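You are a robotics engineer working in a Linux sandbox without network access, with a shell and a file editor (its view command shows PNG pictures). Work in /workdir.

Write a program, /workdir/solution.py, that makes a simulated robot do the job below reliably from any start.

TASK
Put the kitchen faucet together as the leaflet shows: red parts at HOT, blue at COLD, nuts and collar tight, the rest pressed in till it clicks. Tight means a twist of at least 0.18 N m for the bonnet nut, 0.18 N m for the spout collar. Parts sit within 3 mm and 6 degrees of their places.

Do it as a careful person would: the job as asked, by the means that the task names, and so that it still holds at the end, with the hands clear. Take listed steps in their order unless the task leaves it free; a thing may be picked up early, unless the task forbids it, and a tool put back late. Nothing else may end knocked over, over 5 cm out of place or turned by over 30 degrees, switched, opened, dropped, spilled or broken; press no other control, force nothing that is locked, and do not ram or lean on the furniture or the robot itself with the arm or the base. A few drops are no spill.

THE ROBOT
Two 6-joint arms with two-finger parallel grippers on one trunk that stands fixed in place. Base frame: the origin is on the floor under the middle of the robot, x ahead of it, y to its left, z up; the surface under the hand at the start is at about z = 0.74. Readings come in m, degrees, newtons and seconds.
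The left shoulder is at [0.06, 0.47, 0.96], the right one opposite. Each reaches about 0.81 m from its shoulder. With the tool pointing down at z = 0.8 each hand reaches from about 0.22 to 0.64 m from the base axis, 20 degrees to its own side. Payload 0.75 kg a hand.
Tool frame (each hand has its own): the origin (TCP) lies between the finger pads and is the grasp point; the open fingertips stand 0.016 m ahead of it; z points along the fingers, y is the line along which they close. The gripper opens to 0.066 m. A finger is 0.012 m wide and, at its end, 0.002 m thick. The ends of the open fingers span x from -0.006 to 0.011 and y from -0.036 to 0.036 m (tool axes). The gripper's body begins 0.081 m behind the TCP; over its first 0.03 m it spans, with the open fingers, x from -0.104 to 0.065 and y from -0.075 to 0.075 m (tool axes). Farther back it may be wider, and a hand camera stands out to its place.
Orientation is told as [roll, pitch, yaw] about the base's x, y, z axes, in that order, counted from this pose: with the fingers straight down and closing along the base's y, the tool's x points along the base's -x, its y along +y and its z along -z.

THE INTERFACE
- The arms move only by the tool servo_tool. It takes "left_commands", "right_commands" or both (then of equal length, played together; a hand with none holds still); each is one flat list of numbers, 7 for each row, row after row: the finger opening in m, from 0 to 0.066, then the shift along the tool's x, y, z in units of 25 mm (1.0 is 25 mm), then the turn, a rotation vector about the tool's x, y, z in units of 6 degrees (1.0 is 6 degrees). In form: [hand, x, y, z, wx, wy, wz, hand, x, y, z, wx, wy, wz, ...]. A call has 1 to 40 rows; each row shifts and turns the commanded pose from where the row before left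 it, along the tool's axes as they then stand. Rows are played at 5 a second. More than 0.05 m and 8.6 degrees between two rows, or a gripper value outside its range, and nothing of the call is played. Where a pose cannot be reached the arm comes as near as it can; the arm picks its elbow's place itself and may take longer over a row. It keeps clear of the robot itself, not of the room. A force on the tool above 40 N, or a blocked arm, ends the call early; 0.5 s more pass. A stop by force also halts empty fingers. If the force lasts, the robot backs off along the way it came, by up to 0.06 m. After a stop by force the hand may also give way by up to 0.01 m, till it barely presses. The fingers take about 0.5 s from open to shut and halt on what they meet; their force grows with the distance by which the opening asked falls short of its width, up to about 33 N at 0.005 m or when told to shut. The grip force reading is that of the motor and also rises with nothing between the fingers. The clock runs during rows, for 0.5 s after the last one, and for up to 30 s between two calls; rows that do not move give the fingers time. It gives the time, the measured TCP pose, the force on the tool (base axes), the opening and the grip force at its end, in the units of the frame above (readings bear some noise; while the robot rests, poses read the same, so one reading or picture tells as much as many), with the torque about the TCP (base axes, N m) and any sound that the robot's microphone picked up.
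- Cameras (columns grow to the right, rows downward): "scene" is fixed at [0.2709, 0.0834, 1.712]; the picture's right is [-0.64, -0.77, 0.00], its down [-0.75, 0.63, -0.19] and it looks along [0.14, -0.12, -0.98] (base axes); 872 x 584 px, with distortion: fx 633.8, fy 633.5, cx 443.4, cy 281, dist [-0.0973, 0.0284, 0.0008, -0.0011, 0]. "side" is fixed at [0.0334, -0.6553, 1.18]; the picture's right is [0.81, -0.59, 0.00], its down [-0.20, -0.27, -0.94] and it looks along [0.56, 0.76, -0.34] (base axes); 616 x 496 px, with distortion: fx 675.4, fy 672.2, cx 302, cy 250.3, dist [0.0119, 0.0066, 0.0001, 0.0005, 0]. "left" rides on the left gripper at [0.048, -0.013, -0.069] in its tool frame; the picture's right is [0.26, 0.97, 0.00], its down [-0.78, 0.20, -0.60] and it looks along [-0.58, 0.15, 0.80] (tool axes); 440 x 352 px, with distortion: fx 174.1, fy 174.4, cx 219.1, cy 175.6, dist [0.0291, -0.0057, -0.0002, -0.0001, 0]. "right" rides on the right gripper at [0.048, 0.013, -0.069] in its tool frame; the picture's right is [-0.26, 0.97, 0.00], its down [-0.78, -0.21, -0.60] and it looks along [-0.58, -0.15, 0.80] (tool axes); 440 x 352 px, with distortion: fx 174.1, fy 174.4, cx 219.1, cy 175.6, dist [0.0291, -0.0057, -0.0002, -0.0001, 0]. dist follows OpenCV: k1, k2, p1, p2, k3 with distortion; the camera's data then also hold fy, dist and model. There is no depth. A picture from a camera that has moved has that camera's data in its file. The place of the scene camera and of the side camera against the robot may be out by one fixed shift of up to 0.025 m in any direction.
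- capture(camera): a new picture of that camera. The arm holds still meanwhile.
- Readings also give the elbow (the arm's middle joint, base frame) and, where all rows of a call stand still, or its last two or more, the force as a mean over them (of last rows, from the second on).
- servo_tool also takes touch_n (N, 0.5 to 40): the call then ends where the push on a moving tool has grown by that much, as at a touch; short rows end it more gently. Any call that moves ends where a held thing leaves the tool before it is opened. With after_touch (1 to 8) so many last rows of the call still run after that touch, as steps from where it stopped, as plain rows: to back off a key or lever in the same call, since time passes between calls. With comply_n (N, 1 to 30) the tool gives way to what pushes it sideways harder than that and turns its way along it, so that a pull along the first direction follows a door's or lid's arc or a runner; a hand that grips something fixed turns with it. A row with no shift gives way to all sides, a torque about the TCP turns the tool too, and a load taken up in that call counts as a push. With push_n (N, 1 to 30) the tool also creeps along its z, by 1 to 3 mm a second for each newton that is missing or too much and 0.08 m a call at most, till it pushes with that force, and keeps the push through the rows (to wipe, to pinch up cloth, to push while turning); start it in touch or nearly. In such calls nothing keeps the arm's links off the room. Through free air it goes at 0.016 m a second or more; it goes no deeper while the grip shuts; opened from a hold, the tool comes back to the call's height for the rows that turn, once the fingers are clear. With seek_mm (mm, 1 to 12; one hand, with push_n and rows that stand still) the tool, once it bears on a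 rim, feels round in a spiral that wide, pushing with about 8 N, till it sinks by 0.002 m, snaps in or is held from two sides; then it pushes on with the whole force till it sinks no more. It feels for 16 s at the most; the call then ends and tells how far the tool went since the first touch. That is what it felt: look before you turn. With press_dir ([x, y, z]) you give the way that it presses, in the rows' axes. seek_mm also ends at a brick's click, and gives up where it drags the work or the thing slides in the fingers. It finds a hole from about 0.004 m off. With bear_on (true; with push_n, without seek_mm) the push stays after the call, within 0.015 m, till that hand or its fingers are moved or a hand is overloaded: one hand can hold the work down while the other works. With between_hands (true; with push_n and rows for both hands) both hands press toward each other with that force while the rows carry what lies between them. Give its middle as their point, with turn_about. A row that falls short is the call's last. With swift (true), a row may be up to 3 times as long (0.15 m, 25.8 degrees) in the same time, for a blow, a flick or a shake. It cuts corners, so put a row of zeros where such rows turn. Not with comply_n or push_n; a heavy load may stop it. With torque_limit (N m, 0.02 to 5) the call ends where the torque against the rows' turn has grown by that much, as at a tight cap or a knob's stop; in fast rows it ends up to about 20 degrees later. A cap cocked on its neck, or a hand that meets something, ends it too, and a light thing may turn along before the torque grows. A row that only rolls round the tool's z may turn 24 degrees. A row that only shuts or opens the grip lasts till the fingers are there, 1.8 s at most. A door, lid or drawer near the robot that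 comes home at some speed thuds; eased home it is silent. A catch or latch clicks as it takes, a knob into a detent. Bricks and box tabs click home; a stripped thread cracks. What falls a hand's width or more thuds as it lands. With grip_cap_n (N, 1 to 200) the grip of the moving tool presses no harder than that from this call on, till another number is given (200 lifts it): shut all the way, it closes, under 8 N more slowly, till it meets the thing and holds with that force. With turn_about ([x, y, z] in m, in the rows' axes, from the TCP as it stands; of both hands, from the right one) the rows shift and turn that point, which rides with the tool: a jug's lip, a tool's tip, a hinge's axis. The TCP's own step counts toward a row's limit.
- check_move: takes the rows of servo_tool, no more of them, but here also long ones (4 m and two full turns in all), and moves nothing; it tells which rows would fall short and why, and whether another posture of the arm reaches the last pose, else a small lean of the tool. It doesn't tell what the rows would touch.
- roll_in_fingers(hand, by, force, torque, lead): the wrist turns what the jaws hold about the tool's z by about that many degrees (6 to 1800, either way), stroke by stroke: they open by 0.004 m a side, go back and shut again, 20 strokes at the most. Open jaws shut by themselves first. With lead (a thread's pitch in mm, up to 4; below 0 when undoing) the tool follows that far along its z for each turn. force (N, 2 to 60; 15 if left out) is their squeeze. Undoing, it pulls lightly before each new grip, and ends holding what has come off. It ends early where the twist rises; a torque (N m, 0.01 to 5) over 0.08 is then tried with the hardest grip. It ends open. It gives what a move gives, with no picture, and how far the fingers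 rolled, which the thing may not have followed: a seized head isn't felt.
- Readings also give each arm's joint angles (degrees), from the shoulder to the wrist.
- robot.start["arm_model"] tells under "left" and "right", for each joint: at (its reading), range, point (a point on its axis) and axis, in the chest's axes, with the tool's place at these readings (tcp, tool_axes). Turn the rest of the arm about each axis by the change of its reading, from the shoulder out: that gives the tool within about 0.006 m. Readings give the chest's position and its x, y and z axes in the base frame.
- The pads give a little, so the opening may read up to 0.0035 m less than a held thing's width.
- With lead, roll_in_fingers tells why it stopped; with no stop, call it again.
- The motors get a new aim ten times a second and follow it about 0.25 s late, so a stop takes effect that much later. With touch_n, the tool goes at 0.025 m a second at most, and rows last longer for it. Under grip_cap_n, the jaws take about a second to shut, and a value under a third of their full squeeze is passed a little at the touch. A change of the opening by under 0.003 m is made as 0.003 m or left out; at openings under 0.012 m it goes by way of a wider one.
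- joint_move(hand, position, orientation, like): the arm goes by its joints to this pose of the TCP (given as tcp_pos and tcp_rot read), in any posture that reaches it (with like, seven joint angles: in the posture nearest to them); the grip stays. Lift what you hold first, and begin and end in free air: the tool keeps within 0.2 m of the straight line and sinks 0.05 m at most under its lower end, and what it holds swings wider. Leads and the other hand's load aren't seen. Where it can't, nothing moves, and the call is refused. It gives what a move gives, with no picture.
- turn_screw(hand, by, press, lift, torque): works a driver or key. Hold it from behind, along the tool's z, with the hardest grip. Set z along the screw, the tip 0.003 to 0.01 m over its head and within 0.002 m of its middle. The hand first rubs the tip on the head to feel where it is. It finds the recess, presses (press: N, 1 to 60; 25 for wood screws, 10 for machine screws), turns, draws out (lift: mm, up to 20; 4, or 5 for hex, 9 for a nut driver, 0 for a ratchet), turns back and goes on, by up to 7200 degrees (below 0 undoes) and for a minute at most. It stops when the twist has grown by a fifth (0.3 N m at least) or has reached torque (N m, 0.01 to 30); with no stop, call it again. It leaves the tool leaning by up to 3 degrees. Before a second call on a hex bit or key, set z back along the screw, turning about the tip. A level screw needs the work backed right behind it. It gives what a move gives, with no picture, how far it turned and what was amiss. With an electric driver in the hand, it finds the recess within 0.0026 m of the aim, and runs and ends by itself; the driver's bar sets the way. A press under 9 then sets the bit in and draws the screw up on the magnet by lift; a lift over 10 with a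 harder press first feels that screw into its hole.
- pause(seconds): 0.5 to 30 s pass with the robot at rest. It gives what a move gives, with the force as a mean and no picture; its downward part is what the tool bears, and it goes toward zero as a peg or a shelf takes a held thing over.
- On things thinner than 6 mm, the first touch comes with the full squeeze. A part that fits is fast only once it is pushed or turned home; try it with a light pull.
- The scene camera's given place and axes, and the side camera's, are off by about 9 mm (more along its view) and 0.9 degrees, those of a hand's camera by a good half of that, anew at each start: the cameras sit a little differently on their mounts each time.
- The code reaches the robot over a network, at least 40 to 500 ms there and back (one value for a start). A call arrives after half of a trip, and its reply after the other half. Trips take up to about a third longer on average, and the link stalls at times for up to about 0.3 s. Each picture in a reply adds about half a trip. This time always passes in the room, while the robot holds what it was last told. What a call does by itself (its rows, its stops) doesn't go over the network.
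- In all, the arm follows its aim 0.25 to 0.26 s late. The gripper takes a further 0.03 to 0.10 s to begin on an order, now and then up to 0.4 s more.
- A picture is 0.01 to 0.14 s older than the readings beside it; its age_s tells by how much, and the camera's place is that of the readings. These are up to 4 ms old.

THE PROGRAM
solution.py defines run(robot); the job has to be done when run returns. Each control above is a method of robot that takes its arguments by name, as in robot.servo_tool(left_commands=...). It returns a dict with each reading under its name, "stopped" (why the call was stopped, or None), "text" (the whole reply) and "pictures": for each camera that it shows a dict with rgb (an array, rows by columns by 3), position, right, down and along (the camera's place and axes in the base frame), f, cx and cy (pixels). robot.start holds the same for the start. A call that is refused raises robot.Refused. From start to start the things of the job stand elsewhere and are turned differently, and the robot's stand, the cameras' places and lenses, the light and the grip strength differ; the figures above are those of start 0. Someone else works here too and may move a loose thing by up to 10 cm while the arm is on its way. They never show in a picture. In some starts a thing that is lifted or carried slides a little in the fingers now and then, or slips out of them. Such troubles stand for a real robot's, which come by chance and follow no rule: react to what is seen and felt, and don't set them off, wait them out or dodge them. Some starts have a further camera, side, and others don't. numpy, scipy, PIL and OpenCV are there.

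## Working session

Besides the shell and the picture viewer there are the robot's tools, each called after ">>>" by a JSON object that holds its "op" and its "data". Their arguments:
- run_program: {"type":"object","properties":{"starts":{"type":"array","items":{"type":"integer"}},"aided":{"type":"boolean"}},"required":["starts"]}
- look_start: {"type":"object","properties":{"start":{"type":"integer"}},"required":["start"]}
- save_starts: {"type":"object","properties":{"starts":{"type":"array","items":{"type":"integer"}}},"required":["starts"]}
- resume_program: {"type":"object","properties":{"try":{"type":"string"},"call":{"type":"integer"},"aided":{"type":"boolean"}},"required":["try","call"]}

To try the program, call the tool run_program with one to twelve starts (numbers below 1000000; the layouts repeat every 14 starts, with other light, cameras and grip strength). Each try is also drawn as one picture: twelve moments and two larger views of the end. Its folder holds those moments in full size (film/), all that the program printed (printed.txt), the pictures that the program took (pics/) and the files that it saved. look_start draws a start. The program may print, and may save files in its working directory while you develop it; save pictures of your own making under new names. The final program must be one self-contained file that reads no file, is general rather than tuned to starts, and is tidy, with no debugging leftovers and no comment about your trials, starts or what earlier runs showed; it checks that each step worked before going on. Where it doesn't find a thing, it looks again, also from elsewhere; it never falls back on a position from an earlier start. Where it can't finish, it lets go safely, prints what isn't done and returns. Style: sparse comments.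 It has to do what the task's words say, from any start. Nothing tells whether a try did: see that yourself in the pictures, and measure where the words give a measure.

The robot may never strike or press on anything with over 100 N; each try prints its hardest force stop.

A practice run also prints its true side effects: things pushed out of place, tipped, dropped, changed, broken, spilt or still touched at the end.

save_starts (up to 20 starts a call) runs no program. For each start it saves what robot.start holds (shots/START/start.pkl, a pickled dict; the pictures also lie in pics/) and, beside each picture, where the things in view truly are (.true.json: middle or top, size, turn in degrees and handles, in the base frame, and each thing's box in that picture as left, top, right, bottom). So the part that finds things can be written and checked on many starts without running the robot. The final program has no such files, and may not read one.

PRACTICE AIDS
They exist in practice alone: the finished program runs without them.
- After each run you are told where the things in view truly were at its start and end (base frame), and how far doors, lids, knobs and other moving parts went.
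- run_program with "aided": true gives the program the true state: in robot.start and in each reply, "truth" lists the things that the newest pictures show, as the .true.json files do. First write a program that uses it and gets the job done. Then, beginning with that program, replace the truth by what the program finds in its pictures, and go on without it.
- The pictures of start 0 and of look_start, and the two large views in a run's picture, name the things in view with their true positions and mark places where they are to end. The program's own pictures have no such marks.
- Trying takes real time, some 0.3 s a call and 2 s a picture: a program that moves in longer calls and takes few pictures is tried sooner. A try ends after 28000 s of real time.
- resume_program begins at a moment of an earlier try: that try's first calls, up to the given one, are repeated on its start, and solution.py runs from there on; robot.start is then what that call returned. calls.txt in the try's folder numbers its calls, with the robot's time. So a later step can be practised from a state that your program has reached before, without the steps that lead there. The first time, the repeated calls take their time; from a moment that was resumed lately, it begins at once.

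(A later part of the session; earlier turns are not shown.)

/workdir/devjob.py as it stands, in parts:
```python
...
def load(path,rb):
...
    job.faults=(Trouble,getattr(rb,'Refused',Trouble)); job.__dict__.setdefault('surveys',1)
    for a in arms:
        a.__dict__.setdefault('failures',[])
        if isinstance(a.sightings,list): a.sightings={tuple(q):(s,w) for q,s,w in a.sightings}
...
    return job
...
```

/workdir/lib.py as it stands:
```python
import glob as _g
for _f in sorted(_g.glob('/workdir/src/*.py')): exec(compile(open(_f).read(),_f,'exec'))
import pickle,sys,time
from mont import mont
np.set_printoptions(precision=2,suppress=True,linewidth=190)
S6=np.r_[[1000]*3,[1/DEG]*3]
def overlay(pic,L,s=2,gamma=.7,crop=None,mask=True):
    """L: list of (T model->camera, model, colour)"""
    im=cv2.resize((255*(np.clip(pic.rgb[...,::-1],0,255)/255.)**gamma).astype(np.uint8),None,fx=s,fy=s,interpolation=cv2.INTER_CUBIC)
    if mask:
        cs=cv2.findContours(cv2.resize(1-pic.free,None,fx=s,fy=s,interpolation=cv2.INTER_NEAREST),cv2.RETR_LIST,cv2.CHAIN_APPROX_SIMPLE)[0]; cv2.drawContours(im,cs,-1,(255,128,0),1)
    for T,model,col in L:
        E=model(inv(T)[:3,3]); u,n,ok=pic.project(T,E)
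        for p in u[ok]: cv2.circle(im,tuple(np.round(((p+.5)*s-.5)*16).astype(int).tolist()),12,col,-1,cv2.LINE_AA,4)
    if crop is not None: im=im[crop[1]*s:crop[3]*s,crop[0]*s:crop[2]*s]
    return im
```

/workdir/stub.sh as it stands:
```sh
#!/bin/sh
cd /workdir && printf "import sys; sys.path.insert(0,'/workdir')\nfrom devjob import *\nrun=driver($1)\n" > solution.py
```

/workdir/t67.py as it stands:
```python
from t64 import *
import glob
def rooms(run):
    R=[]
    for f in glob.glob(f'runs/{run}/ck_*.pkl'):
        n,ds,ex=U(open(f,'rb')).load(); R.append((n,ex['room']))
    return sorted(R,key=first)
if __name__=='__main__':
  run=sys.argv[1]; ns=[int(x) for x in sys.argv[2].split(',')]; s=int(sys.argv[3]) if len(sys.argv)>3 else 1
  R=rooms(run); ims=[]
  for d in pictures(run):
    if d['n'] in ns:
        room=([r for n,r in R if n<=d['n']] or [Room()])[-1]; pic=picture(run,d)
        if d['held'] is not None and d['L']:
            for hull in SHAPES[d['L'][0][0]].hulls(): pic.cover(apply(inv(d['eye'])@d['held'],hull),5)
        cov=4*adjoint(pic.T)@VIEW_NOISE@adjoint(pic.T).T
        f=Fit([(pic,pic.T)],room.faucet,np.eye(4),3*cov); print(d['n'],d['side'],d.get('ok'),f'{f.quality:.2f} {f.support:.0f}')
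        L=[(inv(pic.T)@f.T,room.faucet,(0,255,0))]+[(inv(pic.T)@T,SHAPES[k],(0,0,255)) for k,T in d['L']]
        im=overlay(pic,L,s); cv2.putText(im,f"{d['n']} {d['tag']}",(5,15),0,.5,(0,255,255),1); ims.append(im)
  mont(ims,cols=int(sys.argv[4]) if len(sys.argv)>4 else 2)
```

```bash
cd /workdir && cat devjob.py prep.py o.sh; cat solution.py
```

```text
from dev import *
import json,functools
from PIL import Image
NAMES={'red valve cartridge':RED_CARTRIDGE,'blue valve cartridge':BLUE_CARTRIDGE,'red index button':RED_BUTTON,'blue index button':BLUE_BUTTON,'bonnet nut':NUT,'spout collar':COLLAR,'cross handle':HANDLE,'spout bushing':BUSHING,'spout board':SPOUT_BOARD,'cartridge board':CARTRIDGE_BOARD,'gooseneck spout':SPOUT}
class DevStop(Exception): pass
G=dict(job=None,rb=None,B=None,pics=[],depth=0)
def true_base(arms):
    l,r=[apply(pose(a.errors[:3])@a.base,a.points[1]) for a in arms]; d=l-r
    return upright((l+r)/2*[1,1,0],np.arctan2(d[1],d[0])-np.pi/2)@pose([-.06,0,0])
def f1(x): return '['+' '.join(f'{v:.1f}' for v in np.ravel(x))+']'
def yawof(T): return np.degrees(logm(T[:3,:3])[2])
def tiltof(T): return np.degrees(np.arccos(np.clip(T[2,2],-1,1)))
def tru(shape,p):
    rb=G['rb']; B=G['B'] if G['B'] is not None else true_base(G['job'].arms)
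    c=[t for t in rb.truth or [] if NAMES.get(t['name']) is shape]
    if not c: return ''
    pos=lambda t:apply(B@upright([*t['centre'][:2],t['foot_top_z'][0]],(t['yaw']+90)*DEG),[.0565*(shape is SPOUT),0,0])
    t=min(c,key=lambda t:norm(pos(t)-p))
    return f"| true-est {f1((pos(t)-p)*1000)} yaw {t['yaw']+90:.0f} tilt {t['tilt']}"
def log(*a): rb=G['rb']; say(rb.n,f't{rb.time:.0f}',*a)
def state(a): return f"{a.side[0]} F{f1(a.force)} Mz {a.torque[2]:.2f} w {a.width*1000:.1f}"
def partstate(a):
    T=a.tool@a.held; port=min((HOT,MIDDLE,COLD),key=lambda c:norm((T[:3,3]-c)[:2]))+PORT_TOP*UP
    return f"foot{f1((T[:3,3]-port)*1000)} tilt{f1(np.degrees(T[:2,2]))}"+(f" yaw {yawof(T):.1f}" if a.thing.shape.period else '')
def hook(cls,name,after=None,before=None):
    f=getattr(cls,name)
    @functools.wraps(f)
    def g(*a,**k):
        if G['rb'] is None: return f(*a,**k)
        c=before(*a,**k) if before else None
        r=f(*a,**k)
        if after: after(r,c,*a,**k)
        return r
    setattr(cls,name,g)
def note(pic,L):
    if G['pics']: G['pics'][-1]['L']+=L
def a_look(pic,c,a): G['pics'].append(dict(n=G['rb'].n,side=a.side,T=pic.T,eye=a.eye,w=a.width,L=[],tag='',q=a.q,held=a.held if a.thing else None)); 
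hook(Arm,'look',a_look)
def a_reg(ok,T0,a,pic,model=None):
    P=next(P for P in G['pics'][::-1] if P['q'] is pic.q or (P['q']==pic.q).all()); P['T']=pic.T; P['ok']=ok; G['reg']='reg'+(f1((untwist(inv(T0)@pic.T)*S6)[:3]) if ok else '-')
hook(Arm,'register',a_reg,lambda a,pic,model=None:pic.T)
def shname(s): return next(k for k,v in SHAPES.items() if v is s)
def mark(tag,*L):
    P=G['pics'][-1]; P['tag']=tag; P['L']+=[(shname(s),T) for s,T in L]
_fu=fit_upright
def b_loc(job,a,th,wide=False): G['fits']=[]; return th.T
def a_loc(d,T0,job,a,th,wide=False):
    f=min(G['fits'],key=lambda f:norm(f.T@th.stance.rest-th.T)); mark('locate',(th.shape,th.T))
    log('  locate',G['reg'],f'q {f.quality:.2f} s {f.support:.0f} alt',f1([10*g.quality for g in G['fits'] if norm(g.T-f.T)>.004 and g.quality>.25]),'d',f1((untwist(inv(T0)@th.T)*S6)[[0,1,5]]),tru(th.shape,th.p))
import lib
def fit_upright_logged(*a):
    f=_fu(*a); G.setdefault('fits',[]).append(f); return f
lib.__dict__['fit_upright']=fit_upright_logged
hook(Job,'locate',a_loc,b_loc)
def a_insp(f,h0,job,a,w=None):
    T=a.tool@a.held
    for P in G['pics'][-1-bool(w):]: P['tag']='inspect'; P['L'].append((shname(HELD_SPOUT if a.thing.shape is SPOUT else a.thing.shape),T))
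    log('  inspect'+'-SLID'*bool(norm(untwist(inv(G['g0'])@a.gripped)[:5])>1e-6),G['reg'],f'q {f.quality:.2f} s {f.support:.0f} d',f1((np.r_[apply(a.held,RECIPES[a.thing.shape].grip*UP)-apply(h0,RECIPES[a.thing.shape].grip*UP),logm(a.held[:3,:3]@h0[:3,:3].T)])*S6),f'w {a.width*1000:.1f}',partstate(a),tru(a.thing.shape,T[:3,3]))
hook(Job,'inspect',a_insp,lambda job,a,w=None:(G.__setitem__('g0',a.gripped),a.held)[1])
hook(Arm,'seek',lambda r,c,a:log('   SEEK',str(G['rb'].log[-2][-1]['stopped'])[30:70],state(a),partstate(a),a.sounds))
def a_find(path,t0,rm):
    if len(rm.nodes)>2 or not path: log('  way',rm.arm.side[0],len(path),'rows',len(rm.nodes),'nodes',len(rm.edges),'edges',f'{time.process_time()-t0:.1f}s','toll',f'{rm.toll(path).max():.1f}' if path else '-')
hook(Roadmap,'find',a_find,lambda rm:time.process_time())
_search=search
def search_logged(*a,**k):
    G['last_fit']=f=_search(*a,**k); return f
lib.__dict__['search']=search_logged
def a_check(r,c,job,a,th,port): mark('check',(th.shape,G['last_fit'].T)); log('  CHECK',th.shape.name,G['reg'],f'rise {(r if r is not None else np.nan)*1000:.1f} q {G["last_fit"].quality:.2f} yaw {yawof(th.T):.1f}',tru(th.shape,port+UP*(PORT_TOP+RECIPES[th.shape].home)))
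hook(Job,'check',a_check)
def b_pick(job,a,th,g):
    T=th.T@g; log(' pick',a.side,th.shape.name,f1(th.p*1000),f'az {np.degrees(np.arctan2(-T[1,1]*0-T[0,1],T[1,1])):.0f} lean {np.degrees(np.arccos(-T[2,2])):.0f} strain {job.room.strain(a,[T],gripper_points(RECIPES[th.shape].opening),th):.1f}')
hook(Job,'pick',None,b_pick)
hook(Arm,'jump',None,lambda a,q:log('   STOP',str(a.reply['stopped'])[:110],a.reply.get('heard') or '') if a.reply.get('stopped') and 'sank' not in str(a.reply['stopped']) else None)
hook(Job,'set_down',lambda r,c,job,a,s,st:log(' set down'),lambda job,a,s,st:log(' set_down',f1(s*1000),'tilt',round(st.tilt/DEG)))
hook(Job,'berth',lambda r,c,*a,**k:G.__setitem__('berth',r))
hook(Job,'strokes',lambda r,c,*a:log('  strokes',r[0].side,np.degrees(r[1]).round(),np.degrees(r[2][[0,-1]]).round()))
lib.__dict__['print']=lambda *a:log('TROUBLE',*[str(x)[:200] for x in a]) if G['rb'] else print(*a)
def a_follow(r,c,a,path,load=None,tip=None,**k):
    if load is not None and a.thing and norm((a.tool@a.held)[:2,3]*[1,0])<.01 and abs((a.tool@a.held)[1,3])<.12: log(f'   push {norm(a.load):.0f}',state(a),partstate(a),a.reply.get('heard') or '')
    elif load is not None and not a.thing and a.opening==0: G.setdefault('mz',[]).append(f"{a.torque[2]*100:.0f}"+(a.reply.get('heard') or '')); G['last']=state(a)
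    elif G.get('mz'): log('   stroke',' '.join(G.pop('mz')),G['last'])
    elif a.reply.get('heard'): log('   heard',a.reply['heard'])
hook(Arm,'follow',a_follow)
hook(Arm,'follow',lambda r,c,a,path,load=None,tip=None,**k:G.setdefault('moves',[]).append(dict(n=G['rb'].n,side=a.side,q0=c[0],aim0=c[1],goal=path[-1],prev=path[-2] if len(path)>1 else c[0],rows=len(path),aim=a.aim,q=a.q,rub=a.rub,heft=a.heft(a.q),load=load is not None,held=a.thing.shape.name if a.thing else '',w=a.width)),lambda a,*x,**k:(a.q,a.aim))
hook(Arm,'grip',lambda r,c,a,o,**k:log('  grip',state(a),a.squeeze,a.reply.get('heard') or '') if o==0 and k.get('grip_cap_n')==200 else None)
def a_stock(r,c,room,pics):
    job=G['job']; rb=G['rb']
    log('stock',len(pics),'pics:',', '.join(f"{t.shape.name} {f1(t.p*1000)}"+(f" TILT {t.stance.tilt/DEG:.0f}" if t.stance.tilt else '') for t in room.things if t.state!=FITTED))
    if G['B'] is not None and rb.truth:
        seen={(t['name'],tuple(t['centre'][:2])):t for l in rb.log[-36:] for t in l[-1].get('truth') or []}
        log('TRUTH',', '.join(f"{t['name']} {f1(apply(G['B'],t['centre'])*1000)} t{t['tilt']}" for t in seen.values() if t['name'] in NAMES))
        G['stocks']=G.get('stocks',0)+1
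        if G['stocks']>4: G['stocks']=0; raise DevStop('dev: enough surveys')
    if G['B'] is None and rb.truth:
        B=true_base(job.arms); seen={(t['name'],tuple(t['centre'][:2])):t for l in rb.log[-40:] for t in l[-1].get('truth') or []}; P=[];Q=[]
        for t in seen.values():
            sh=NAMES.get(t['name'])
            for th in room.things:
                if th.shape is sh and isinstance(sh,Part) and sh is not SPOUT and norm((apply(B,t['centre'])-th.p)[:2])<.02: P.append(t['centre'][:2]); Q.append(th.p[:2])
        P,Q=np.array(P),np.array(Q); z=lambda X:(X-X.mean(0))@[1,1j]; ang=np.angle((z(Q)*z(P).conj()).sum()); R=expm(UP*ang); G['B']=pose(np.r_[Q.mean(0),0]-R@np.r_[P.mean(0),0],R); log('B',f1(G['B'][:3,3]*1000),np.degrees(ang).round(1))
hook(Room,'take_stock',a_stock)
def save(name):
    job=G['job']; rb=G['rb']
    P(open(f'ck_{name}.pkl','wb')).dump((rb.n,[{k:v for k,v in a.__dict__.items() if k!='robot'} for a in job.arms],dict(room=job.room,done=job.done,B=G['B'],rest={k:v for k,v in job.__dict__.items() if k not in('arms','room','done','arm','faults','robot')})))
def b_build(job,shape,port): G['stocks']=0; save(job.done); log('STEP',job.done,shape.name,f'cpu {time.process_time():.0f}')
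def load(path,rb):
    arms,ex=restore(path,rb); job=Job.__new__(Job); job.__dict__.update(ex.get('rest',{})); job.arm=None; job.robot=rb; job.arms,job.room,job.done=arms,ex['room'],ex['done']; G['B']=ex['B']
    job.faults=(Trouble,getattr(rb,'Refused',Trouble)); job.__dict__.setdefault('surveys',1)
    for a in arms:
        a.__dict__.setdefault('failures',[])
        if isinstance(a.sightings,list): a.sightings={tuple(q):(s,w) for q,s,w in a.sightings}
    for t in job.room.things: t.__dict__.setdefault('state',FITTED if t.__dict__.get('fitted') else LOOSE); t.__dict__.setdefault('home',False); t.__dict__.setdefault('stance',t.shape)
    return job
def final():
    rb=G['rb']
    if not rb.truth: return
    T={}
    for c in('scene','left','right'):
        for t in rb.capture(camera=c).get('truth') or []: T[t['name'],tuple(t['centre'])]=t
    rb.truth=list(T.values()); bad=[]
    for sh,port in STEPS:
        s=tru(sh,port+UP*(PORT_TOP+RECIPES[sh].home)); say('FINAL',sh.name,s)
def dump():
    pickle.dump(G.pop('moves',[]),open('moves.pkl','wb')); pickle.dump(G['pics'],open('pics.pkl','wb')); pickle.dump([(n,name,{a:b for a,b in k.items() if not a.endswith('commands')},r) for n,name,k,r in G['rb'].log],open('log.pkl','wb'))
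def driver(ck=None,upto=len(STEPS),only=None,prep=None):
    def run(robot):
        rb=Proxy(robot); LOG[0]=None; G.update(rb=rb,B=None,pics=[]); t0=time.process_time()
        try:
            if ck:
                job=G['job']=load(ck,rb)
                for a in job.arms: a.read(robot.start) if a.side+'_tcp_pos' in robot.start else None
            else:
                job=G['job']=Job(rb); job.begin()
            try:
                for i in range(job.done,upto):
                    if prep: prep(job,i)
                    if only is None or i in only: b_build(job,*STEPS[i]); job.persist(STEPS[i][0].name,job.build,*STEPS[i])
                    job.done+=1
                save(job.done)
            except (Trouble,robot.Refused,DevStop) as t: log('GAVE UP',t); print('GAVE UP',t)
            job.leave(); final(); log('END done',job.done,f'cpu {time.process_time()-t0:.0f}'); print('done',job.done)
        except Exception: say(traceback.format_exc()); print(traceback.format_exc()[-500:])
        finally: dump()
    return run
def picture(run,d):
    f=d['file']; j=json.load(open(f+'.json')); j=j.get('camera',j); j['rgb']=np.array(Image.open(f+'.png').convert('RGB')); p=Picture(j); p.T=d['T']
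    for h in gripper_hulls(d['w']): p.cover(apply(inv(d['eye']),h))
    return p

def pictures(run):
    import glob
    D=pickle.load(open(f'/workdir/runs/{run}/pics.pkl','rb'))
    F=sorted((f[:-5] for f in glob.glob(f'/workdir/runs/{run}/pics/*.json') if f.endswith(('left.json','right.json')) and not os.path.basename(f).startswith('000')),key=lambda f:int(os.path.basename(f).split('_')[0]))
    for d,f in zip(D,F): d['file']=f; assert f.endswith(d['side']),(d['n'],f)
    return D

def shift(job,shape,spot,k=0):
    th=[t for t in job.room.things if t.shape is shape and t.state==LOOSE][k]; spot=np.array([*spot,TABLE])
    s,arm,grasp=job.plan(th,spot,True); log('DEV shift',shape.name,s)
    if arm and job.pick(arm,th,grasp): job.set_down(arm,spot,shape)
hook(Job,'tamp',lambda r,c,job,th,port:log('  tamped',r),lambda job,th,port:log(' TAMP'))
hook(Descent,'push',lambda r,c,d,z,force=0:None if d.arm.thing else log(f'   tamp {force}',state(d.arm),f'level {d.level*1000:.1f}',d.arm.sounds))
hook(Job,'overhead',lambda r,c,job:(G.setdefault('scenes',[]).append((G['rb'].n,r.T if r else None)),None if r else log('  no overhead')))
from devjob import *
def under(job,i):
    if i==7: shift(job,HANDLE,(-.105,.005),0)
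    if i==9:
        shift(job,BLUE_BUTTON,(-.09,-.01))
        for b in (RED_BUTTON,BLUE_BUTTON): RECIPES[b].grip=.009
def under6(job,i):
    if i==6:
        shift(job,HANDLE,(-.105,.005),0)
        G['stage']=Job.stage; Job.stage=lambda job,shape,port,later=():job.choose(shape,port)
    if i==7: Job.stage=G['stage']
d=$(ls -d runs/* | tail -1); [ -n "$2" ] && d=runs/$2; echo $d; sed 's/  */ /g; s/\[ /[/g; s/ \]/]/g' $d/out.txt | tail -n +${1:-1} | cut -c1-${W:-260}
import sys; sys.path.insert(0,'/workdir')
from devjob import *
run=driver()
```

```bash
cd /workdir && ls runs | tail -15 && grep -n "STEP" runs/035_start83/out.txt | tail -3 && ./stub.sh "ck='/workdir/runs/035_start83/ck_10.pkl'" && cat solution.py
```

```text
032_start74
033_start74
034_start65
035_start75
035_start76
035_start77
035_start78
035_start79
035_start80
035_start81
035_start82
035_start83
035_start84
035_start85
035_start86
263:835 t1452 STEP 8 cross handle cpu 125
286:879 t1532 STEP 9 red button cpu 129
303:908 t1578 STEP 10 blue button cpu 133
import sys; sys.path.insert(0,'/workdir')
from devjob import *
run=driver(ck='/workdir/runs/035_start83/ck_10.pkl')
```

>>> {"op": "resume_program", "data": {"try": "035_start83", "call": 908, "aided": true}}

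```text
start 83: the program ran to its end; ended at 1775 s after 83 calls; force stops 0; side effects: none; picture: runs/036_start83/film.png
truly, at the start (base frame, m): red valve cartridge middle [0.351, 0.281, 0.772], turned -91.0 degrees; blue valve cartridge middle [0.406, 0.28, 0.772], turned -91.0 degrees; spout bushing middle [0.453, -0.275, 0.778], turned -79.0 degrees; bonnet nut middle [0.394, 0.17, 0.749], turned -111.0 degrees; bonnet nut middle [0.417, 0.021, 0.749], turned -85.0 degrees; cross handle middle [0.396, -0.088, 0.756], turned -85.0 degrees; cross handle middle [0.371, -0.169, 0.756], turned -102.0 degrees; red index button middle [0.456, 0.279, 0.76], turned -91.0 degrees; blue index button middle [0.501, 0.278, 0.76], turned -91.0 degrees; spout collar middle [0.332, 0.036, 0.752], turned -81.0 degrees; gooseneck spout middle [0.54, -0.224, 0.852], turned -79.0 degrees; cartridge board middle [0.424, 0.28, 0.749], turned -91.0 degrees; spout board middle [0.525, -0.246, 0.762], turned -79.0 degrees
truly, at the end (base frame, m): red valve cartridge middle [0.51, 0.102, 0.838], turned -90.0 degrees; blue valve cartridge middle [0.51, -0.102, 0.838], turned -136.0 degrees; spout bushing middle [0.51, 0.0, 0.829], turned -30.0 degrees; bonnet nut middle [0.51, 0.102, 0.834], turned -114.0 degrees; bonnet nut middle [0.51, -0.102, 0.834], turned -59.0 degrees; cross handle middle [0.51, 0.102, 0.866], turned -90.0 degrees; cross handle middle [0.51, -0.102, 0.866], turned -91.0 degrees; red index button middle [0.51, 0.102, 0.885], turned -106.0 degrees; blue index button middle [0.51, -0.102, 0.885], turned 31.0 degrees; spout collar middle [0.51, 0.0, 0.837], turned -115.0 degrees; gooseneck spout middle [0.455, -0.001, 0.918],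 turned -89.0 degrees; cartridge board middle [0.42, 0.28, 0.749], turned -91.0 degrees; spout board middle [0.521, -0.248, 0.762], turned -79.0 degrees
done 11
```

```bash
cd /workdir && W=200 sh o.sh 1 036_start83 | grep -v "way \|TRUTH" | cut -d' ' -f1,3- | head -90
```

```text
runs/036_start83
908 STEP 10 blue button cpu 1
908 pick right blue button [-193.2 -37.1 740.0] az 60 lean 20 strain 0.3
911 TROUBLE blue button: the blue button isn't in its place
933 stock 10 pics: cartridge board [-90.2 279.1 740.0], spout board [11.6 -247.9 740.3], blue button [-133.3 3.9 742.5] TILT 41
933 pick right blue button [-133.3 3.9 742.5] az -147 lean 30 strain 2.7
935 locate reg- q 0.80 s 45 alt [7.5 7.6 5.2 6.2 4.4] d [-0.1 1.0 -2.0] | true-est [-4.9 -2.7 -7.5] yaw -41 tilt 39
937 locate reg- q 0.81 s 46 alt [5.8 3.1 3.0 4.1] d [0.0 0.3 -2.3] | true-est [-5.1 -2.4 -7.5] yaw -41 tilt 39
939 locate reg- q 0.72 s 41 alt [5.5 2.6 2.6 3.0] d [-0.2 0.2 0.3] | true-est [-5.5 -2.4 -7.4] yaw -41 tilt 39
941 grip r F[-1.4 -3.7 2.4] Mz -0.04 w 17.4 31.4 
944 inspect reg- q 0.81 s 24 d [-0.0 -0.0 0.6 0.0 0.1 -0.0] w 17.4 foot[-134.2 3.9 -56.1] tilt[-33.0 -17.6] | true-est [-4.3 -2.5 -5.9] yaw -40 tilt 39
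944 set_down [-166.7 -95.8 740.0] tilt 0
947 inspect reg[0.1 0.1 0.1] q 0.90 s 27 d [0.1 -0.0 -0.3 -0.0 -0.0 0.0] w 17.4 foot[-165.1 6.7 -65.3] tilt[0.1 -0.2] | true-est [0.8 -0.6 -0.7] yaw 137 tilt 4
954 set down
954 pick right blue button [-166.2 -96.0 740.0] az 60 lean 20 strain 0.3
956 locate reg[0.3 0.1 0.6] q 0.92 s 37 alt [9.0 5.1 4.1 4.4 4.8 4.1] d [0.3 0.0 -0.0] | true-est [0.5 -0.8 -0.0] yaw 137 tilt 0
958 locate reg[-0.1 0.2 -0.2] q 0.90 s 36 alt [5.8 5.2 6.7 4.1 4.1] d [-0.3 -0.5 0.0] | true-est [0.6 -0.2 -0.1] yaw 137 tilt 0
962 locate reg[-0.0 -0.2 -0.1] q 0.85 s 34 alt [6.0 4.8 3.3 6.3 3.9] d [-0.1 -0.0 -0.0] | true-est [0.7 -0.1 -0.1] yaw 137 tilt 0
964 grip r F[5.1 5.8 0.0] Mz 0.02 w 17.4 31.4 
967 inspect reg[0.1 0.0 0.1] q 0.96 s 21 d [0.3 0.1 -0.1 -0.0 -0.0 -0.0] w 17.4 foot[-167.5 6.2 -56.9] tilt[-0.2 -0.1] | true-est [1.1 -0.2 -1.1] yaw 135 tilt 3
969 inspect reg[-0.5 -0.5 0.2] q 0.76 s 17 d [-0.1 0.0 0.6 -0.0 0.0 0.0] w 17.4 foot[0.4 -1.2 62.1] tilt[0.1 0.1] | true-est [2.2 0.4 -1.1] yaw 120 tilt 3
975 inspect reg[-0.0 -0.2 0.1] q 0.72 s 16 d [0.4 -0.1 -0.5 0.0 -0.0 -0.0] w 17.4 foot[0.8 -1.5 50.1] tilt[-0.4 -0.2] | true-est [1.8 0.7 -1.1] yaw 119 tilt 3
980 inspect reg[-0.0 -0.2 0.1] q 0.71 s 16 d [-0.1 -0.0 0.1 -0.0 0.0 0.0] w 17.4 foot[0.3 -0.4 48.8] tilt[0.0 0.1] | true-est [2.4 0.7 -0.8] yaw 119 tilt 2
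981 push 0 r F[2.0 2.5 4.1] Mz -0.09 w 17.4 foot[-0.9 0.8 47.7] tilt[0.0 -0.2] 
982 push 4 r F[2.6 3.1 4.4] Mz 0.07 w 17.4 foot[-1.5 -0.8 43.3] tilt[0.3 0.2] snap
983 push 0 r F[4.7 4.4 6.7] Mz -0.05 w 17.0 foot[-1.1 -0.9 42.8] tilt[0.3 0.1] 
984 push 0 r F[-3.7 -4.0 2.4] Mz 0.02 w 17.0 foot[-1.1 -0.8 42.8] tilt[0.3 0.1] 
987 CHECK blue button reg[-0.1 0.4 -0.3] rise -0.1 q 0.63 yaw 15.2 | true-est [0.6 -0.8 -0.3] yaw 121 tilt 0
FINAL bushing | true-est [0.5 -0.4 0.0] yaw 60 tilt 0
FINAL cartridge | true-est [0.4 0.0 0.0] yaw 0 tilt 0
FINAL cartridge | true-est [0.6 -0.8 0.0] yaw -46 tilt 0
FINAL collar | true-est [0.5 -0.4 0.3] yaw -25 tilt 0
FINAL nut | true-est [0.4 0.0 0.0] yaw -24 tilt 0
FINAL nut | true-est [0.6 -0.8 0.0] yaw 31 tilt 0
FINAL | true-est [2.0 -0.4 0.0] yaw 1 tilt 0
FINAL handle | true-est [0.4 0.0 0.3] yaw 0 tilt 0
FINAL handle | true-est [0.6 -0.8 0.3] yaw -1 tilt 0
FINAL button | true-est [0.4 0.0 -0.3] yaw -16 tilt 0
FINAL button | true-est [0.6 -0.8 -0.3] yaw 121 tilt 0
991 END done 11 cpu 74
```

```bash
cd /workdir && grep -n "STEP [67] " runs/035_start84/out.txt runs/035_start78/out.txt; ./stub.sh "ck='/workdir/runs/035_start84/ck_6.pkl',upto=7"
```

```text
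runs/035_start84/out.txt:168:560 t1096 STEP 6 spout cpu 88
runs/035_start84/out.txt:218:703 t1388 STEP 7 cross handle cpu 128
runs/035_start78/out.txt:181:631 t1068 STEP 6 spout cpu 95
runs/035_start78/out.txt:228:759 t1259 STEP 7 cross handle cpu 124
```

>>> {"op": "resume_program", "data": {"try": "035_start84", "call": 560, "aided": true}}

```text
start 84: the program ran to its end; ended at 1466 s after 172 calls; force stops 0; side effects: none; picture: runs/037_start84/film.png
truly, at the start (base frame, m): red valve cartridge middle [0.429, 0.197, 0.772], turned -62.0 degrees; blue valve cartridge middle [0.478, 0.223, 0.772], turned -62.0 degrees; spout bushing middle [0.423, -0.247, 0.778], turned -91.0 degrees; bonnet nut middle [0.29, 0.197, 0.749], turned -89.0 degrees; bonnet nut middle [0.347, 0.052, 0.749], turned -88.0 degrees; cross handle middle [0.415, 0.003, 0.756], turned -98.0 degrees; cross handle middle [0.362, -0.123, 0.756], turned -56.0 degrees; red index button middle [0.522, 0.247, 0.76], turned -62.0 degrees; blue index button middle [0.562, 0.268, 0.76], turned -62.0 degrees; spout collar middle [0.289, -0.029, 0.752], turned -75.0 degrees; gooseneck spout middle [0.518, -0.215, 0.852], turned -91.0 degrees; spout board middle [0.499, -0.233, 0.762], turned -91.0 degrees; cartridge board middle [0.493, 0.231, 0.749], turned -62.0 degrees
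truly, at the end (base frame, m): red valve cartridge middle [0.51, 0.102, 0.838], turned -77.0 degrees; blue valve cartridge middle [0.51, -0.101, 0.838], turned -137.0 degrees; spout bushing middle [0.51, -0.001, 0.829], turned -123.0 degrees; bonnet nut middle [0.51, 0.101, 0.834], turned -93.0 degrees; bonnet nut middle [0.51, -0.102, 0.834], turned -153.0 degrees; cross handle middle [0.344, 0.053, 0.756], turned -74.0 degrees; cross handle middle [0.362, -0.123, 0.756], turned -56.0 degrees; red index button middle [0.522, 0.247, 0.76], turned -62.0 degrees; blue index button middle [0.331, -0.038, 0.748], turned -122.0 degrees; spout collar middle [0.51, 0.0, 0.837], turned -28.0 degrees; gooseneck spout middle [0.455, -0.001, 0.918], turned -89.0 degrees; spout board middle [0.489, -0.234, 0.762], turned -93.0 degrees; cartridge board middle [0.493, 0.232, 0.749], turned -62.0 degrees
done 7
```

```bash
cd /workdir; W=200 sh o.sh 1 037_start84 | grep -v "way \|TRUTH" | cut -d' ' -f1,3- | awk '$1>=600' | head -90; echo; W=200 sh o.sh 1 035_start84 | grep -v "way \|TRUTH" | cut -d' ' -f1,3- | awk '$1>=660 && $1<=703'
```

```text
runs/037_start84
603 set down
603 pick right spout [64.6 -215.8 742.0] az 89 lean 45 strain 3.0
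606 TROUBLE spout: the spout isn't in its place
640 stock 16 pics: cartridge board [-16.7 231.6 740.5], spout board [-17.9 -232.9 740.2], spout [55.5 -216.4 742.2], cross handle [-147.0 -122.5 740.2], cross handle [-165.6 53.0 740.2], red but
640 pick right spout [55.5 -216.4 742.2] az 88 lean 45 strain 3.0
642 locate reg[0.0 0.1 0.3] q 0.62 s 88 alt [] d [2.1 -0.6 -0.2] | true-est [0.5 0.2 -0.3] yaw -2 tilt 1
644 locate reg[-0.1 -0.0 -0.0] q 0.61 s 53 alt [] d [0.6 0.2 1.0] | true-est [-0.1 -0.0 -0.3] yaw -2 tilt 1
646 locate reg[0.1 -0.2 0.1] q 0.73 s 53 alt [] d [-0.0 -0.8 -0.0] | true-est [-0.0 0.8 -0.3] yaw -2 tilt 1
648 grip r F[-6.7 -2.4 2.4] Mz 0.00 w 17.2 32.8 
652 inspect reg[-0.1 0.2 -0.1] q 0.63 s 54 d [-0.4 -0.1 0.5 -0.1 0.2 0.1] w 17.2 foot[56.1 -115.9 -36.6] tilt[-0.4 0.2] yaw -1.2 | true-est [1.9 1.6 1.6] yaw -3 tilt 1
657 inspect-SLID reg[-0.2 0.2 0.0] q 0.45 s 243 d [-1.2 -0.0 -0.5 1.6 0.3 1.8] w 17.2 foot[-0.8 -0.7 28.2] tilt[0.1 1.0] yaw -2.0 | true-est [2.7 2.8 0.8] yaw -1 tilt 2
665 inspect-SLID reg[-0.3 0.2 0.0] q 0.46 s 247 d [9.3 0.0 8.3 -0.9 -0.0 -0.9] w 17.2 foot[-0.7 -2.0 5.7] tilt[0.0 0.2] yaw 1.5 | true-est [2.5 2.1 12.3] yaw 1 tilt 1
673 inspect-SLID reg[-0.1 0.1 -0.0] q 0.51 s 274 d [0.6 0.1 2.8 0.7 -0.2 0.3] w 17.2 foot[-0.6 2.2 17.1] tilt[-0.2 -0.1] yaw -0.6 | true-est [2.4 -0.2 15.9] yaw -1 tilt 1
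680 inspect-SLID reg[-0.0 -0.0 0.1] q 0.49 s 266 d [-9.2 -0.1 -10.7 1.1 0.2 1.4] w 17.2 foot[0.1 -2.5 33.5] tilt[0.1 0.2] yaw -2.9 | true-est [2.7 1.6 2.5] yaw -1 tilt 1
686 push 0 r F[2.3 1.0 1.6] Mz -0.02 w 17.2 foot[2.9 1.1 15.4] tilt[-0.8 -0.3] yaw -0.3 
687 push 3 r F[-10.9 -7.8 -2.4] Mz 0.05 w 17.2 foot[-0.6 -1.1 11.6] tilt[0.0 0.5] yaw 0.3 
689 SEEK it sank and bears again, or is held fro r F[-3.4 -1.9 -4.1] Mz -0.02 w 17.2 foot[-1.0 -0.6 -26.3] tilt[0.7 0.1] yaw -0.1 []
690 push 0 r F[17.0 10.7 -4.3] Mz -0.03 w 17.2 foot[-0.9 -0.2 -24.7] tilt[0.3 0.1] yaw -0.1 
693 inspect-SLID reg[-0.0 -0.1 0.0] q 0.47 s 252 d [6.6 -0.0 8.6 -0.7 -0.5 -1.0] w 17.2 foot[-0.4 1.8 -35.2] tilt[0.1 -0.5] yaw 1.1 | true-est [2.2 -1.8 12.2] yaw 1 tilt 0
699 inspect-SLID reg[-0.0 -0.0 -0.0] q 0.48 s 256 d [-11.3 0.2 -12.2 0.9 0.0 0.5] w 17.2 foot[-0.3 -0.4 -6.1] tilt[-0.2 0.3] yaw -0.9 | true-est [2.1 0.5 -4.9] yaw 0 tilt 1
707 inspect-SLID reg[0.0 -0.0 0.0] q 0.43 s 228 d [1.1 -0.1 1.3 0.1 -0.4 0.2] w 17.2 foot[0.1 1.6 -22.2] tilt[0.3 -1.0] yaw -0.4 | true-est [2.7 -2.6 -2.8] yaw 0 tilt 1
714 inspect-SLID reg[0.0 0.0 -0.0] q 0.46 s 250 d [3.6 0.0 3.5 -0.0 0.7 0.2] w 17.2 foot[0.2 0.3 -27.3] tilt[-0.1 -0.1] yaw -0.7 | true-est [1.6 -0.3 2.3] yaw 0 tilt 1
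720 push 4 r F[11.8 7.0 6.6] Mz 0.06 w 17.2 foot[-0.4 -0.4 -27.3] tilt[0.4 -0.2] yaw 0.1 
721 push 8 r F[1.5 0.9 9.7] Mz 0.04 w 17.2 foot[-0.3 -0.4 -27.3] tilt[0.4 -0.3] yaw 0.0 
722 push 12 r F[4.8 1.3 14.0] Mz -0.01 w 17.2 foot[-0.5 -0.5 -27.3] tilt[0.4 -0.2] yaw 0.1 
723 push 16 r F[-4.8 -3.2 14.1] Mz -0.14 w 17.2 foot[-0.6 0.3 -28.0] tilt[0.4 -0.2] yaw 0.1 snap
724 push 0 r F[8.8 5.0 4.5] Mz 0.11 w 17.2 foot[-0.3 0.4 -28.3] tilt[0.4 -0.2] yaw 0.0 
727 CHECK spout reg[-0.1 -0.2 -0.3] rise -1.0 q 0.73 yaw 1.4 | true-est [1.8 0.0 0.0] yaw 1 tilt 0
FINAL bushing | true-est [0.3 -1.0 0.0] yaw -33 tilt 0
FINAL cartridge | true-est [0.2 0.4 0.0] yaw 13 tilt 0
FINAL cartridge | true-est [0.4 0.6 0.0] yaw -47 tilt 0
FINAL collar | true-est [0.3 0.0 0.3] yaw 62 tilt 0
FINAL nut | true-est [0.2 -0.6 0.0] yaw -3 tilt 0
FINAL nut | true-est [0.4 -0.4 0.0] yaw -63 tilt 0
FINAL | true-est [1.8 0.0 0.0] yaw 1 tilt 0
FINAL handle | true-est [-165.7 -48.8 -109.7] yaw 16 tilt 0
FINAL handle | true-est [-147.5 -21.5 -109.7] yaw 34 tilt 0
FINAL button | true-est [12.1 145.4 -124.3] yaw 28 tilt 0
FINAL button | true-est [-178.6 63.4 -137.3] yaw -32 tilt 0
732 END done 7 cpu 132

662 inspect reg- q 0.62 s 195 d [-0.8 0.1 -0.3 1.1 -0.4 1.0] w 17.2 foot[-2.1 -2.2 28.1] tilt[0.1 0.4] yaw -1.0 | true-est [2.9 1.2 1.9] yaw 0 tilt 1
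669 inspect reg- q 0.56 s 175 d [-0.6 -0.0 1.6 0.3 -0.1 -0.5] w 17.2 foot[-0.5 1.1 16.7] tilt[-0.4 0.1] yaw 0.2 | true-est [2.3 -1.1 2.3] yaw 1 tilt 0
673 inspect reg- q 0.59 s 186 d [-0.1 -0.0 -0.2 0.3 -0.1 0.3] w 17.2 foot[0.2 0.1 20.7] tilt[-0.6 -0.1] yaw -0.2 | true-est [1.6 -2.1 3.3] yaw 1 tilt 0
674 push 0 r F[-4.1 -1.7 0.6] Mz 0.02 w 17.2 foot[0.8 -0.6 11.5] tilt[-0.4 0.2] yaw -0.1 
675 push 3 r F[-11.2 -7.5 -0.2] Mz -0.06 w 17.2 foot[-0.7 -0.5 10.5] tilt[-0.0 0.1] yaw 0.2 
676 push 0 r F[2.4 1.5 1.9] Mz 0.01 w 17.2 foot[0.4 -0.6 -21.0] tilt[-0.2 0.1] yaw 0.1 
678 inspect reg- q 0.40 s 125 d [1.1 0.2 -0.3 0.2 0.5 0.1] w 17.2 foot[0.2 -2.6 -21.5] tilt[-0.2 0.5] yaw -0.1 | true-est [1.6 0.6 2.5] yaw 1 tilt 1
683 inspect reg- q 0.41 s 125 d [3.5 0.2 -0.6 1.0 0.5 1.8] w 17.2 foot[-0.8 -4.0 -25.1] tilt[0.5 0.9] yaw -2.1 | true-est [3.6 4.0 5.1] yaw 1 tilt 0
690 inspect reg- q 0.45 s 139 d [-2.7 -0.3 -1.8 1.6 -1.8 1.9] w 17.2 foot[-0.3 3.0 -21.0] tilt[0.2 -1.6] yaw -2.0 | true-est [2.1 1.0 2.0] yaw 3 tilt 2
696 inspect reg- q 0.39 s 119 d [0.0 0.2 0.9 -0.8 1.3 -0.9] w 17.2 foot[0.4 0.5 -21.5] tilt[-1.0 0.6] yaw -0.3 | true-est [0.3 3.5 1.5] yaw 4 tilt 3
697 push 4 r F[-2.9 -1.0 4.1] Mz -0.09 w 17.2 foot[-0.3 -0.7 -27.3] tilt[-0.3 0.6] yaw 0.2 
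698 push 8 r F[0.1 -1.1 12.4] Mz -0.04 w 17.2 foot[-0.4 -0.4 -27.5] tilt[0.1 0.0] yaw 0.1 
699 push 12 r F[-4.7 -2.4 13.8] Mz -0.10 w 17.2 foot[-0.5 -1.3 -28.8] tilt[0.2 0.0] yaw -0.1 snap
700 push 0 r F[3.2 0.5 7.2] Mz 0.12 w 17.2 foot[-0.3 -1.5 -29.0] tilt[0.2 0.2] yaw -0.0 
703 CHECK spout reg- rise -2.5 q 0.66 yaw 4.6 | true-est [1.7 -0.0 0.0] yaw 4 tilt 0
703 STEP 7 cross handle cpu 128
703 pick left cross handle [-166.1 52.7 740.1] az -117 lean 20 strain 1.2
```

```bash
cd /workdir && cat t68.py; echo ------; cat t69.py; echo ------; cat t42.py; echo -----; cat dev.py | head -80; ls runs/037_start84 runs/037_start84/pics | head -100
```

```text
from t67 import *
import re
res=[]
for run in sys.argv[1:]:
    R=rooms(run); log=pickle.load(open(f'runs/{run}/log.pkl','rb')); tr={n:r.get('truth') for n,name,k,r in log}
    Bn=np.degrees(logm(U(open(f'runs/{run}/ck_0.pkl','rb')).load()[2]['B'][:3,:3])[2])
    for d in pictures(run):
        if d['tag']=='inspect' and d['held'] is None and d['L']:
            room=([r for n,r in R if n<=d['n']] or [Room()])[-1]; pic=picture(run,d); T=d['L'][0][1]
            cov=4*adjoint(pic.T)@VIEW_NOISE@adjoint(pic.T).T
            if not d['ok']: f=Fit([(pic,pic.T)],room.faucet,np.eye(4),3*cov); pic.T=inv(f.T)@pic.T
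            t=[t for t in tr[d['n']] if t['name']=='gooseneck spout'][0]
            o=[]
            for mm,deg in((2,1.5),(1,1),(3,2.5)):
                f=search([(pic,pic.T)],HELD_SPOUT,T,spread(mm,[deg,deg,4]),lattice([0],span(.004,.002),[0],span(18*DEG,DEG)),4)
                o+=[Thing(0,f.T).yaw/DEG-(t['yaw']+90+Bn)]
            res.append([Thing(0,T).yaw/DEG-(t['yaw']+90+Bn),*o])
            print(run[-2:],d['n'],f"z {T[2,3]*1000-835:.0f} true {t['yaw']+90} tilt {t['tilt']} err old,new",f1(res[-1]),f'q {f.quality:.2f} {f.support:.0f}')
res=np.array(res); print('mean',res.mean(0),'sd',res.std(0),'max',abs(res).max(0))
------
from t67 import *
ims=[]
for a in sys.argv[1:]:
    run,ns=a.split(':'); ns=[int(x) for x in ns.split(',')]
    for d in pictures(run):
        if d['n'] in ns:
            pic=picture(run,d); c=[120,110,270,280]
            ims.append(overlay(pic,[],3,crop=c,mask=False)); im=overlay(pic,[(inv(pic.T)@T,SHAPES[k],(0,0,255)) for k,T in d['L']],3,crop=c,mask=False); cv2.putText(im,f"{run[-2:]} {d['n']}",(5,15),0,.5,(0,255,255),1); ims.append(im)
mont(ims,cols=4)
------
from devjob import *
run=sys.argv[1]; ns=[int(x) for x in sys.argv[2].split(',')]; s=float(sys.argv[3]) if len(sys.argv)>3 else 2
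crop=eval(sys.argv[4]) if len(sys.argv)>4 else None
D=pictures(run); ims=[]
for d in D:
    if d['n'] in ns:
        p=picture(run,d); L=[(inv(p.T)@T,SHAPES[k],(0,255,0)) for k,T in d['L']]
        im=overlay(p,L,int(s),crop=crop); cv2.putText(im,f"{d['n']} {d['tag']}",(5,15),0,.5,(0,255,255),1); ims.append(im)
mont(ims,cols=int(sys.argv[5]) if len(sys.argv)>5 else 2)
-----
from lib import *
import os,traceback
class Proxy:
    def __init__(s,robot): s._r=robot; s.start=robot.start; s.Refused=robot.Refused; s.n=0; s.log=[]; s.truth=robot.start.get('truth'); s.time=0
    def __getattr__(s,name):
        def f(**k):
            s.n+=1
            r=getattr(s._r,name)(**k)
            if r.get('truth'): s.truth=r['truth']
            s.time=r.get('time',s.time)
            s.log.append((s.n,name,k,{a:b for a,b in r.items() if a not in('pictures',)}))
            return r
        return f
LOG=[None]
def say(*a):
    if LOG[0] is None: LOG[0]=open('out.txt','w')
    print(*a,file=LOG[0],flush=True)
def extras(r): return {k:str(v)[:110] for k,v in r.items() if not k.startswith(('left_','right_','chest','text','truth','pictures','time','stops so','stopped in')) and 'joints allow' not in k and v is not None}
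def show(a,tag='',goal=None):
    T=a.tool; say(a.robot.n,f't{a.robot.time:.0f}',tag,a.side[0],'p',(T[:3,3]*1000).round(1) if goal is None else (a.miss(goal)*S6).round(1),'F',a.force.round(1),'M',a.torque.round(2),'w',round(a.width*1000,1),a.squeeze,'lag',np.degrees(a.q-a.aim).round(1),extras(a.reply) or '')
SHAPES={k:v for k,v in globals().items() if isinstance(v,(Part,Board))}
SHAPES.update({f'{k}{s.tilt/DEG:.0f}':s for k,v in list(SHAPES.items()) for s in STANCES.get(v,[])})
class P(pickle.Pickler):
    def persistent_id(s,o): return next((k for k,v in SHAPES.items() if v is o),None)
class U(pickle.Unpickler):
    def persistent_load(s,k): return SHAPES[k]
    def find_class(s,m,n):
        if n in('Proxy','Robot') or m=='__main__': return type('Stub',(),{})
        return super().find_class(m,n)
def checkpoint(name,arms,**extra):
    rb=arms[0].robot
    P(open(f'ck_{name}.pkl','wb')).dump((rb.n,[{k:v for k,v in a.__dict__.items() if k!='robot'} for a in arms],extra)); say('CHECKPOINT',name,rb.n)
def restore(path,rb):
    n,ds,extra=U(open(path,'rb')).load(); rb.n=n; arms=[]
    for d in ds: a=Arm.__new__(Arm); a.__dict__.update(d); a.robot=rb; arms.append(a); a.__dict__.setdefault('load',np.zeros(6))
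    return arms,extra
SHOTS=[]
def keep(pic,a,tag,**k): SHOTS.append(dict(tag=tag,side=a.side if a else None,pic=slim(pic),tool=a.tool if a else None,eye=a.eye if a else None,w=a.width if a else None,truth=a.robot.truth if a else None,**k))
def slim(pic): d=dict(pic.__dict__); d.pop('known',0); d['rgb']=d['rgb'].astype(np.float16); d['free']=d['free'].copy(); return d
def fat(d): p=Picture.__new__(Picture); p.__dict__.update(d); p.rgb=p.rgb.astype(np.float32); return p
def shots(run):
    S=pickle.load(open(f'/workdir/runs/{run}/shots.pkl','rb'))
    for s in S: s['pic']=fat(s['pic'])
    return S
def harness(f):
    def run(robot):
        rb=Proxy(robot); LOG[0]=None; SHOTS.clear()
        try: f(rb)
        except Exception: say(traceback.format_exc()); print(traceback.format_exc()[-600:])
        finally: pickle.dump(SHOTS,open('shots.pkl','wb')); pickle.dump(rb.log,open('log.pkl','wb'))
    return run
runs/037_start84:
calls.txt
ck_6.pkl
ck_7.pkl
film
film.png
log.pkl
moves.pkl
out.txt
pics
pics.pkl
printed.txt
solution.py

runs/037_start84/pics:
612_right.json
612_right.png
614_right.json
614_right.png
616_right.json
616_right.png
619_right.json
619_right.png
626_right.json
626_right.png
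628_right.json
628_right.png
637_left.json
637_left.png
640_left.json
640_left.png
643_left.json
643_left.png
648_left.json
648_left.png
650_left.json
650_left.png
660_right.json
660_right.png
663_left.json
663_left.png
665_left.json
665_left.png
667_left.json
667_left.png
669_left.json
669_left.png
671_left.json
671_left.png
674_left.json
674_left.png
676_left.json
676_left.png
678_left.json
678_left.png
681_right.json
681_right.png
683_right.json
683_right.png
685_right.json
685_right.png
687_right.json
687_right.png
689_right.json
689_right.png
691_right.json
691_right.png
693_right.json
693_right.png
695_right.json
695_right.png
698_right.json
698_right.png
700_right.json
700_right.png
702_right.json
702_right.png
708_right.json
708_right.png
711_right.json
711_right.png
712_left.json
712_left.png
713_scene.json
713_scene.png
719_right.json
719_right.png
720_left.json
720_left.png
721_scene.json
721_scene.png
727_right.json
727_right.png
728_left.json
728_left.png
729_scene.json
729_scene.png
734_right.json
734_right.png
735_left.json
```

```bash
cd /workdir && cat t67.py; cat lib.py | head -60; python - <<'E'
import pickle
L=pickle.load(open('runs/037_start84/log.pkl','rb'))
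for n,name,k,r in L:
    if 655<=n<=660: print(n,name,k,[t for t in r.get('truth') or [] if 'goose' in t['name']])
E
```

```text
from t64 import *
import glob
def rooms(run):
    R=[]
    for f in glob.glob(f'runs/{run}/ck_*.pkl'):
        n,ds,ex=U(open(f,'rb')).load(); R.append((n,ex['room']))
    return sorted(R,key=first)
if __name__=='__main__':
  run=sys.argv[1]; ns=[int(x) for x in sys.argv[2].split(',')]; s=int(sys.argv[3]) if len(sys.argv)>3 else 1
  R=rooms(run); ims=[]
  for d in pictures(run):
    if d['n'] in ns:
        room=([r for n,r in R if n<=d['n']] or [Room()])[-1]; pic=picture(run,d)
        if d['held'] is not None and d['L']:
            for hull in SHAPES[d['L'][0][0]].hulls(): pic.cover(apply(inv(d['eye'])@d['held'],hull),5)
        cov=4*adjoint(pic.T)@VIEW_NOISE@adjoint(pic.T).T
        f=Fit([(pic,pic.T)],room.faucet,np.eye(4),3*cov); print(d['n'],d['side'],d.get('ok'),f'{f.quality:.2f} {f.support:.0f}')
        L=[(inv(pic.T)@f.T,room.faucet,(0,255,0))]+[(inv(pic.T)@T,SHAPES[k],(0,0,255)) for k,T in d['L']]
        im=overlay(pic,L,s); cv2.putText(im,f"{d['n']} {d['tag']}",(5,15),0,.5,(0,255,255),1); ims.append(im)
  mont(ims,cols=int(sys.argv[4]) if len(sys.argv)>4 else 2)
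import glob as _g
for _f in sorted(_g.glob('/workdir/src/*.py')): exec(compile(open(_f).read(),_f,'exec'))
import pickle,sys,time
from mont import mont
np.set_printoptions(precision=2,suppress=True,linewidth=190)
S6=np.r_[[1000]*3,[1/DEG]*3]
def overlay(pic,L,s=2,gamma=.7,crop=None,mask=True):
    """L: list of (T model->camera, model, colour)"""
    im=cv2.resize((255*(np.clip(pic.rgb[...,::-1],0,255)/255.)**gamma).astype(np.uint8),None,fx=s,fy=s,interpolation=cv2.INTER_CUBIC)
    if mask:
        cs=cv2.findContours(cv2.resize(1-pic.free,None,fx=s,fy=s,interpolation=cv2.INTER_NEAREST),cv2.RETR_LIST,cv2.CHAIN_APPROX_SIMPLE)[0]; cv2.drawContours(im,cs,-1,(255,128,0),1)
    for T,model,col in L:
        E=model(inv(T)[:3,3]); u,n,ok=pic.project(T,E)
        for p in u[ok]: cv2.circle(im,tuple(np.round(((p+.5)*s-.5)*16).astype(int).tolist()),12,col,-1,cv2.LINE_AA,4)
    if crop is not None: im=im[crop[1]*s:crop[3]*s,crop[0]*s:crop[2]*s]
    return im
655 capture {'camera': 'right'} [{'name': 'gooseneck spout', 'centre': [0.455, 0.003, 0.973], 'size': [0.022, 0.134, 0.217], 'yaw': -91.0, 'tilt': 2, 'foot_top_z': [0.864, 1.082]}]
656 capture {'camera': 'left'} [{'name': 'gooseneck spout', 'centre': [0.455, 0.003, 0.973], 'size': [0.022, 0.134, 0.217], 'yaw': -91.0, 'tilt': 2, 'foot_top_z': [0.864, 1.082]}]
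657 capture {'camera': 'scene'} [{'name': 'gooseneck spout', 'centre': [0.455, 0.003, 0.973], 'size': [0.022, 0.134, 0.217], 'yaw': -91.0, 'tilt': 2, 'foot_top_z': [0.864, 1.082]}]
658 servo_tool {} [{'name': 'gooseneck spout', 'centre': [0.455, -0.002, 0.963], 'size': [0.022, 0.134, 0.217], 'yaw': -90.0, 'tilt': 1, 'foot_top_z': [0.854, 1.071]}]
659 servo_tool {} [{'name': 'gooseneck spout', 'centre': [0.456, -0.001, 0.965], 'size': [0.022, 0.134, 0.217], 'yaw': -89.0, 'tilt': 1, 'foot_top_z': [0.856, 1.073]}]
660 servo_tool {} [{'name': 'gooseneck spout', 'centre': [0.454, 0.0, 0.965], 'size': [0.022, 0.134, 0.217], 'yaw': -89.0, 'tilt': 0, 'foot_top_z': [0.856, 1.073]}]
```

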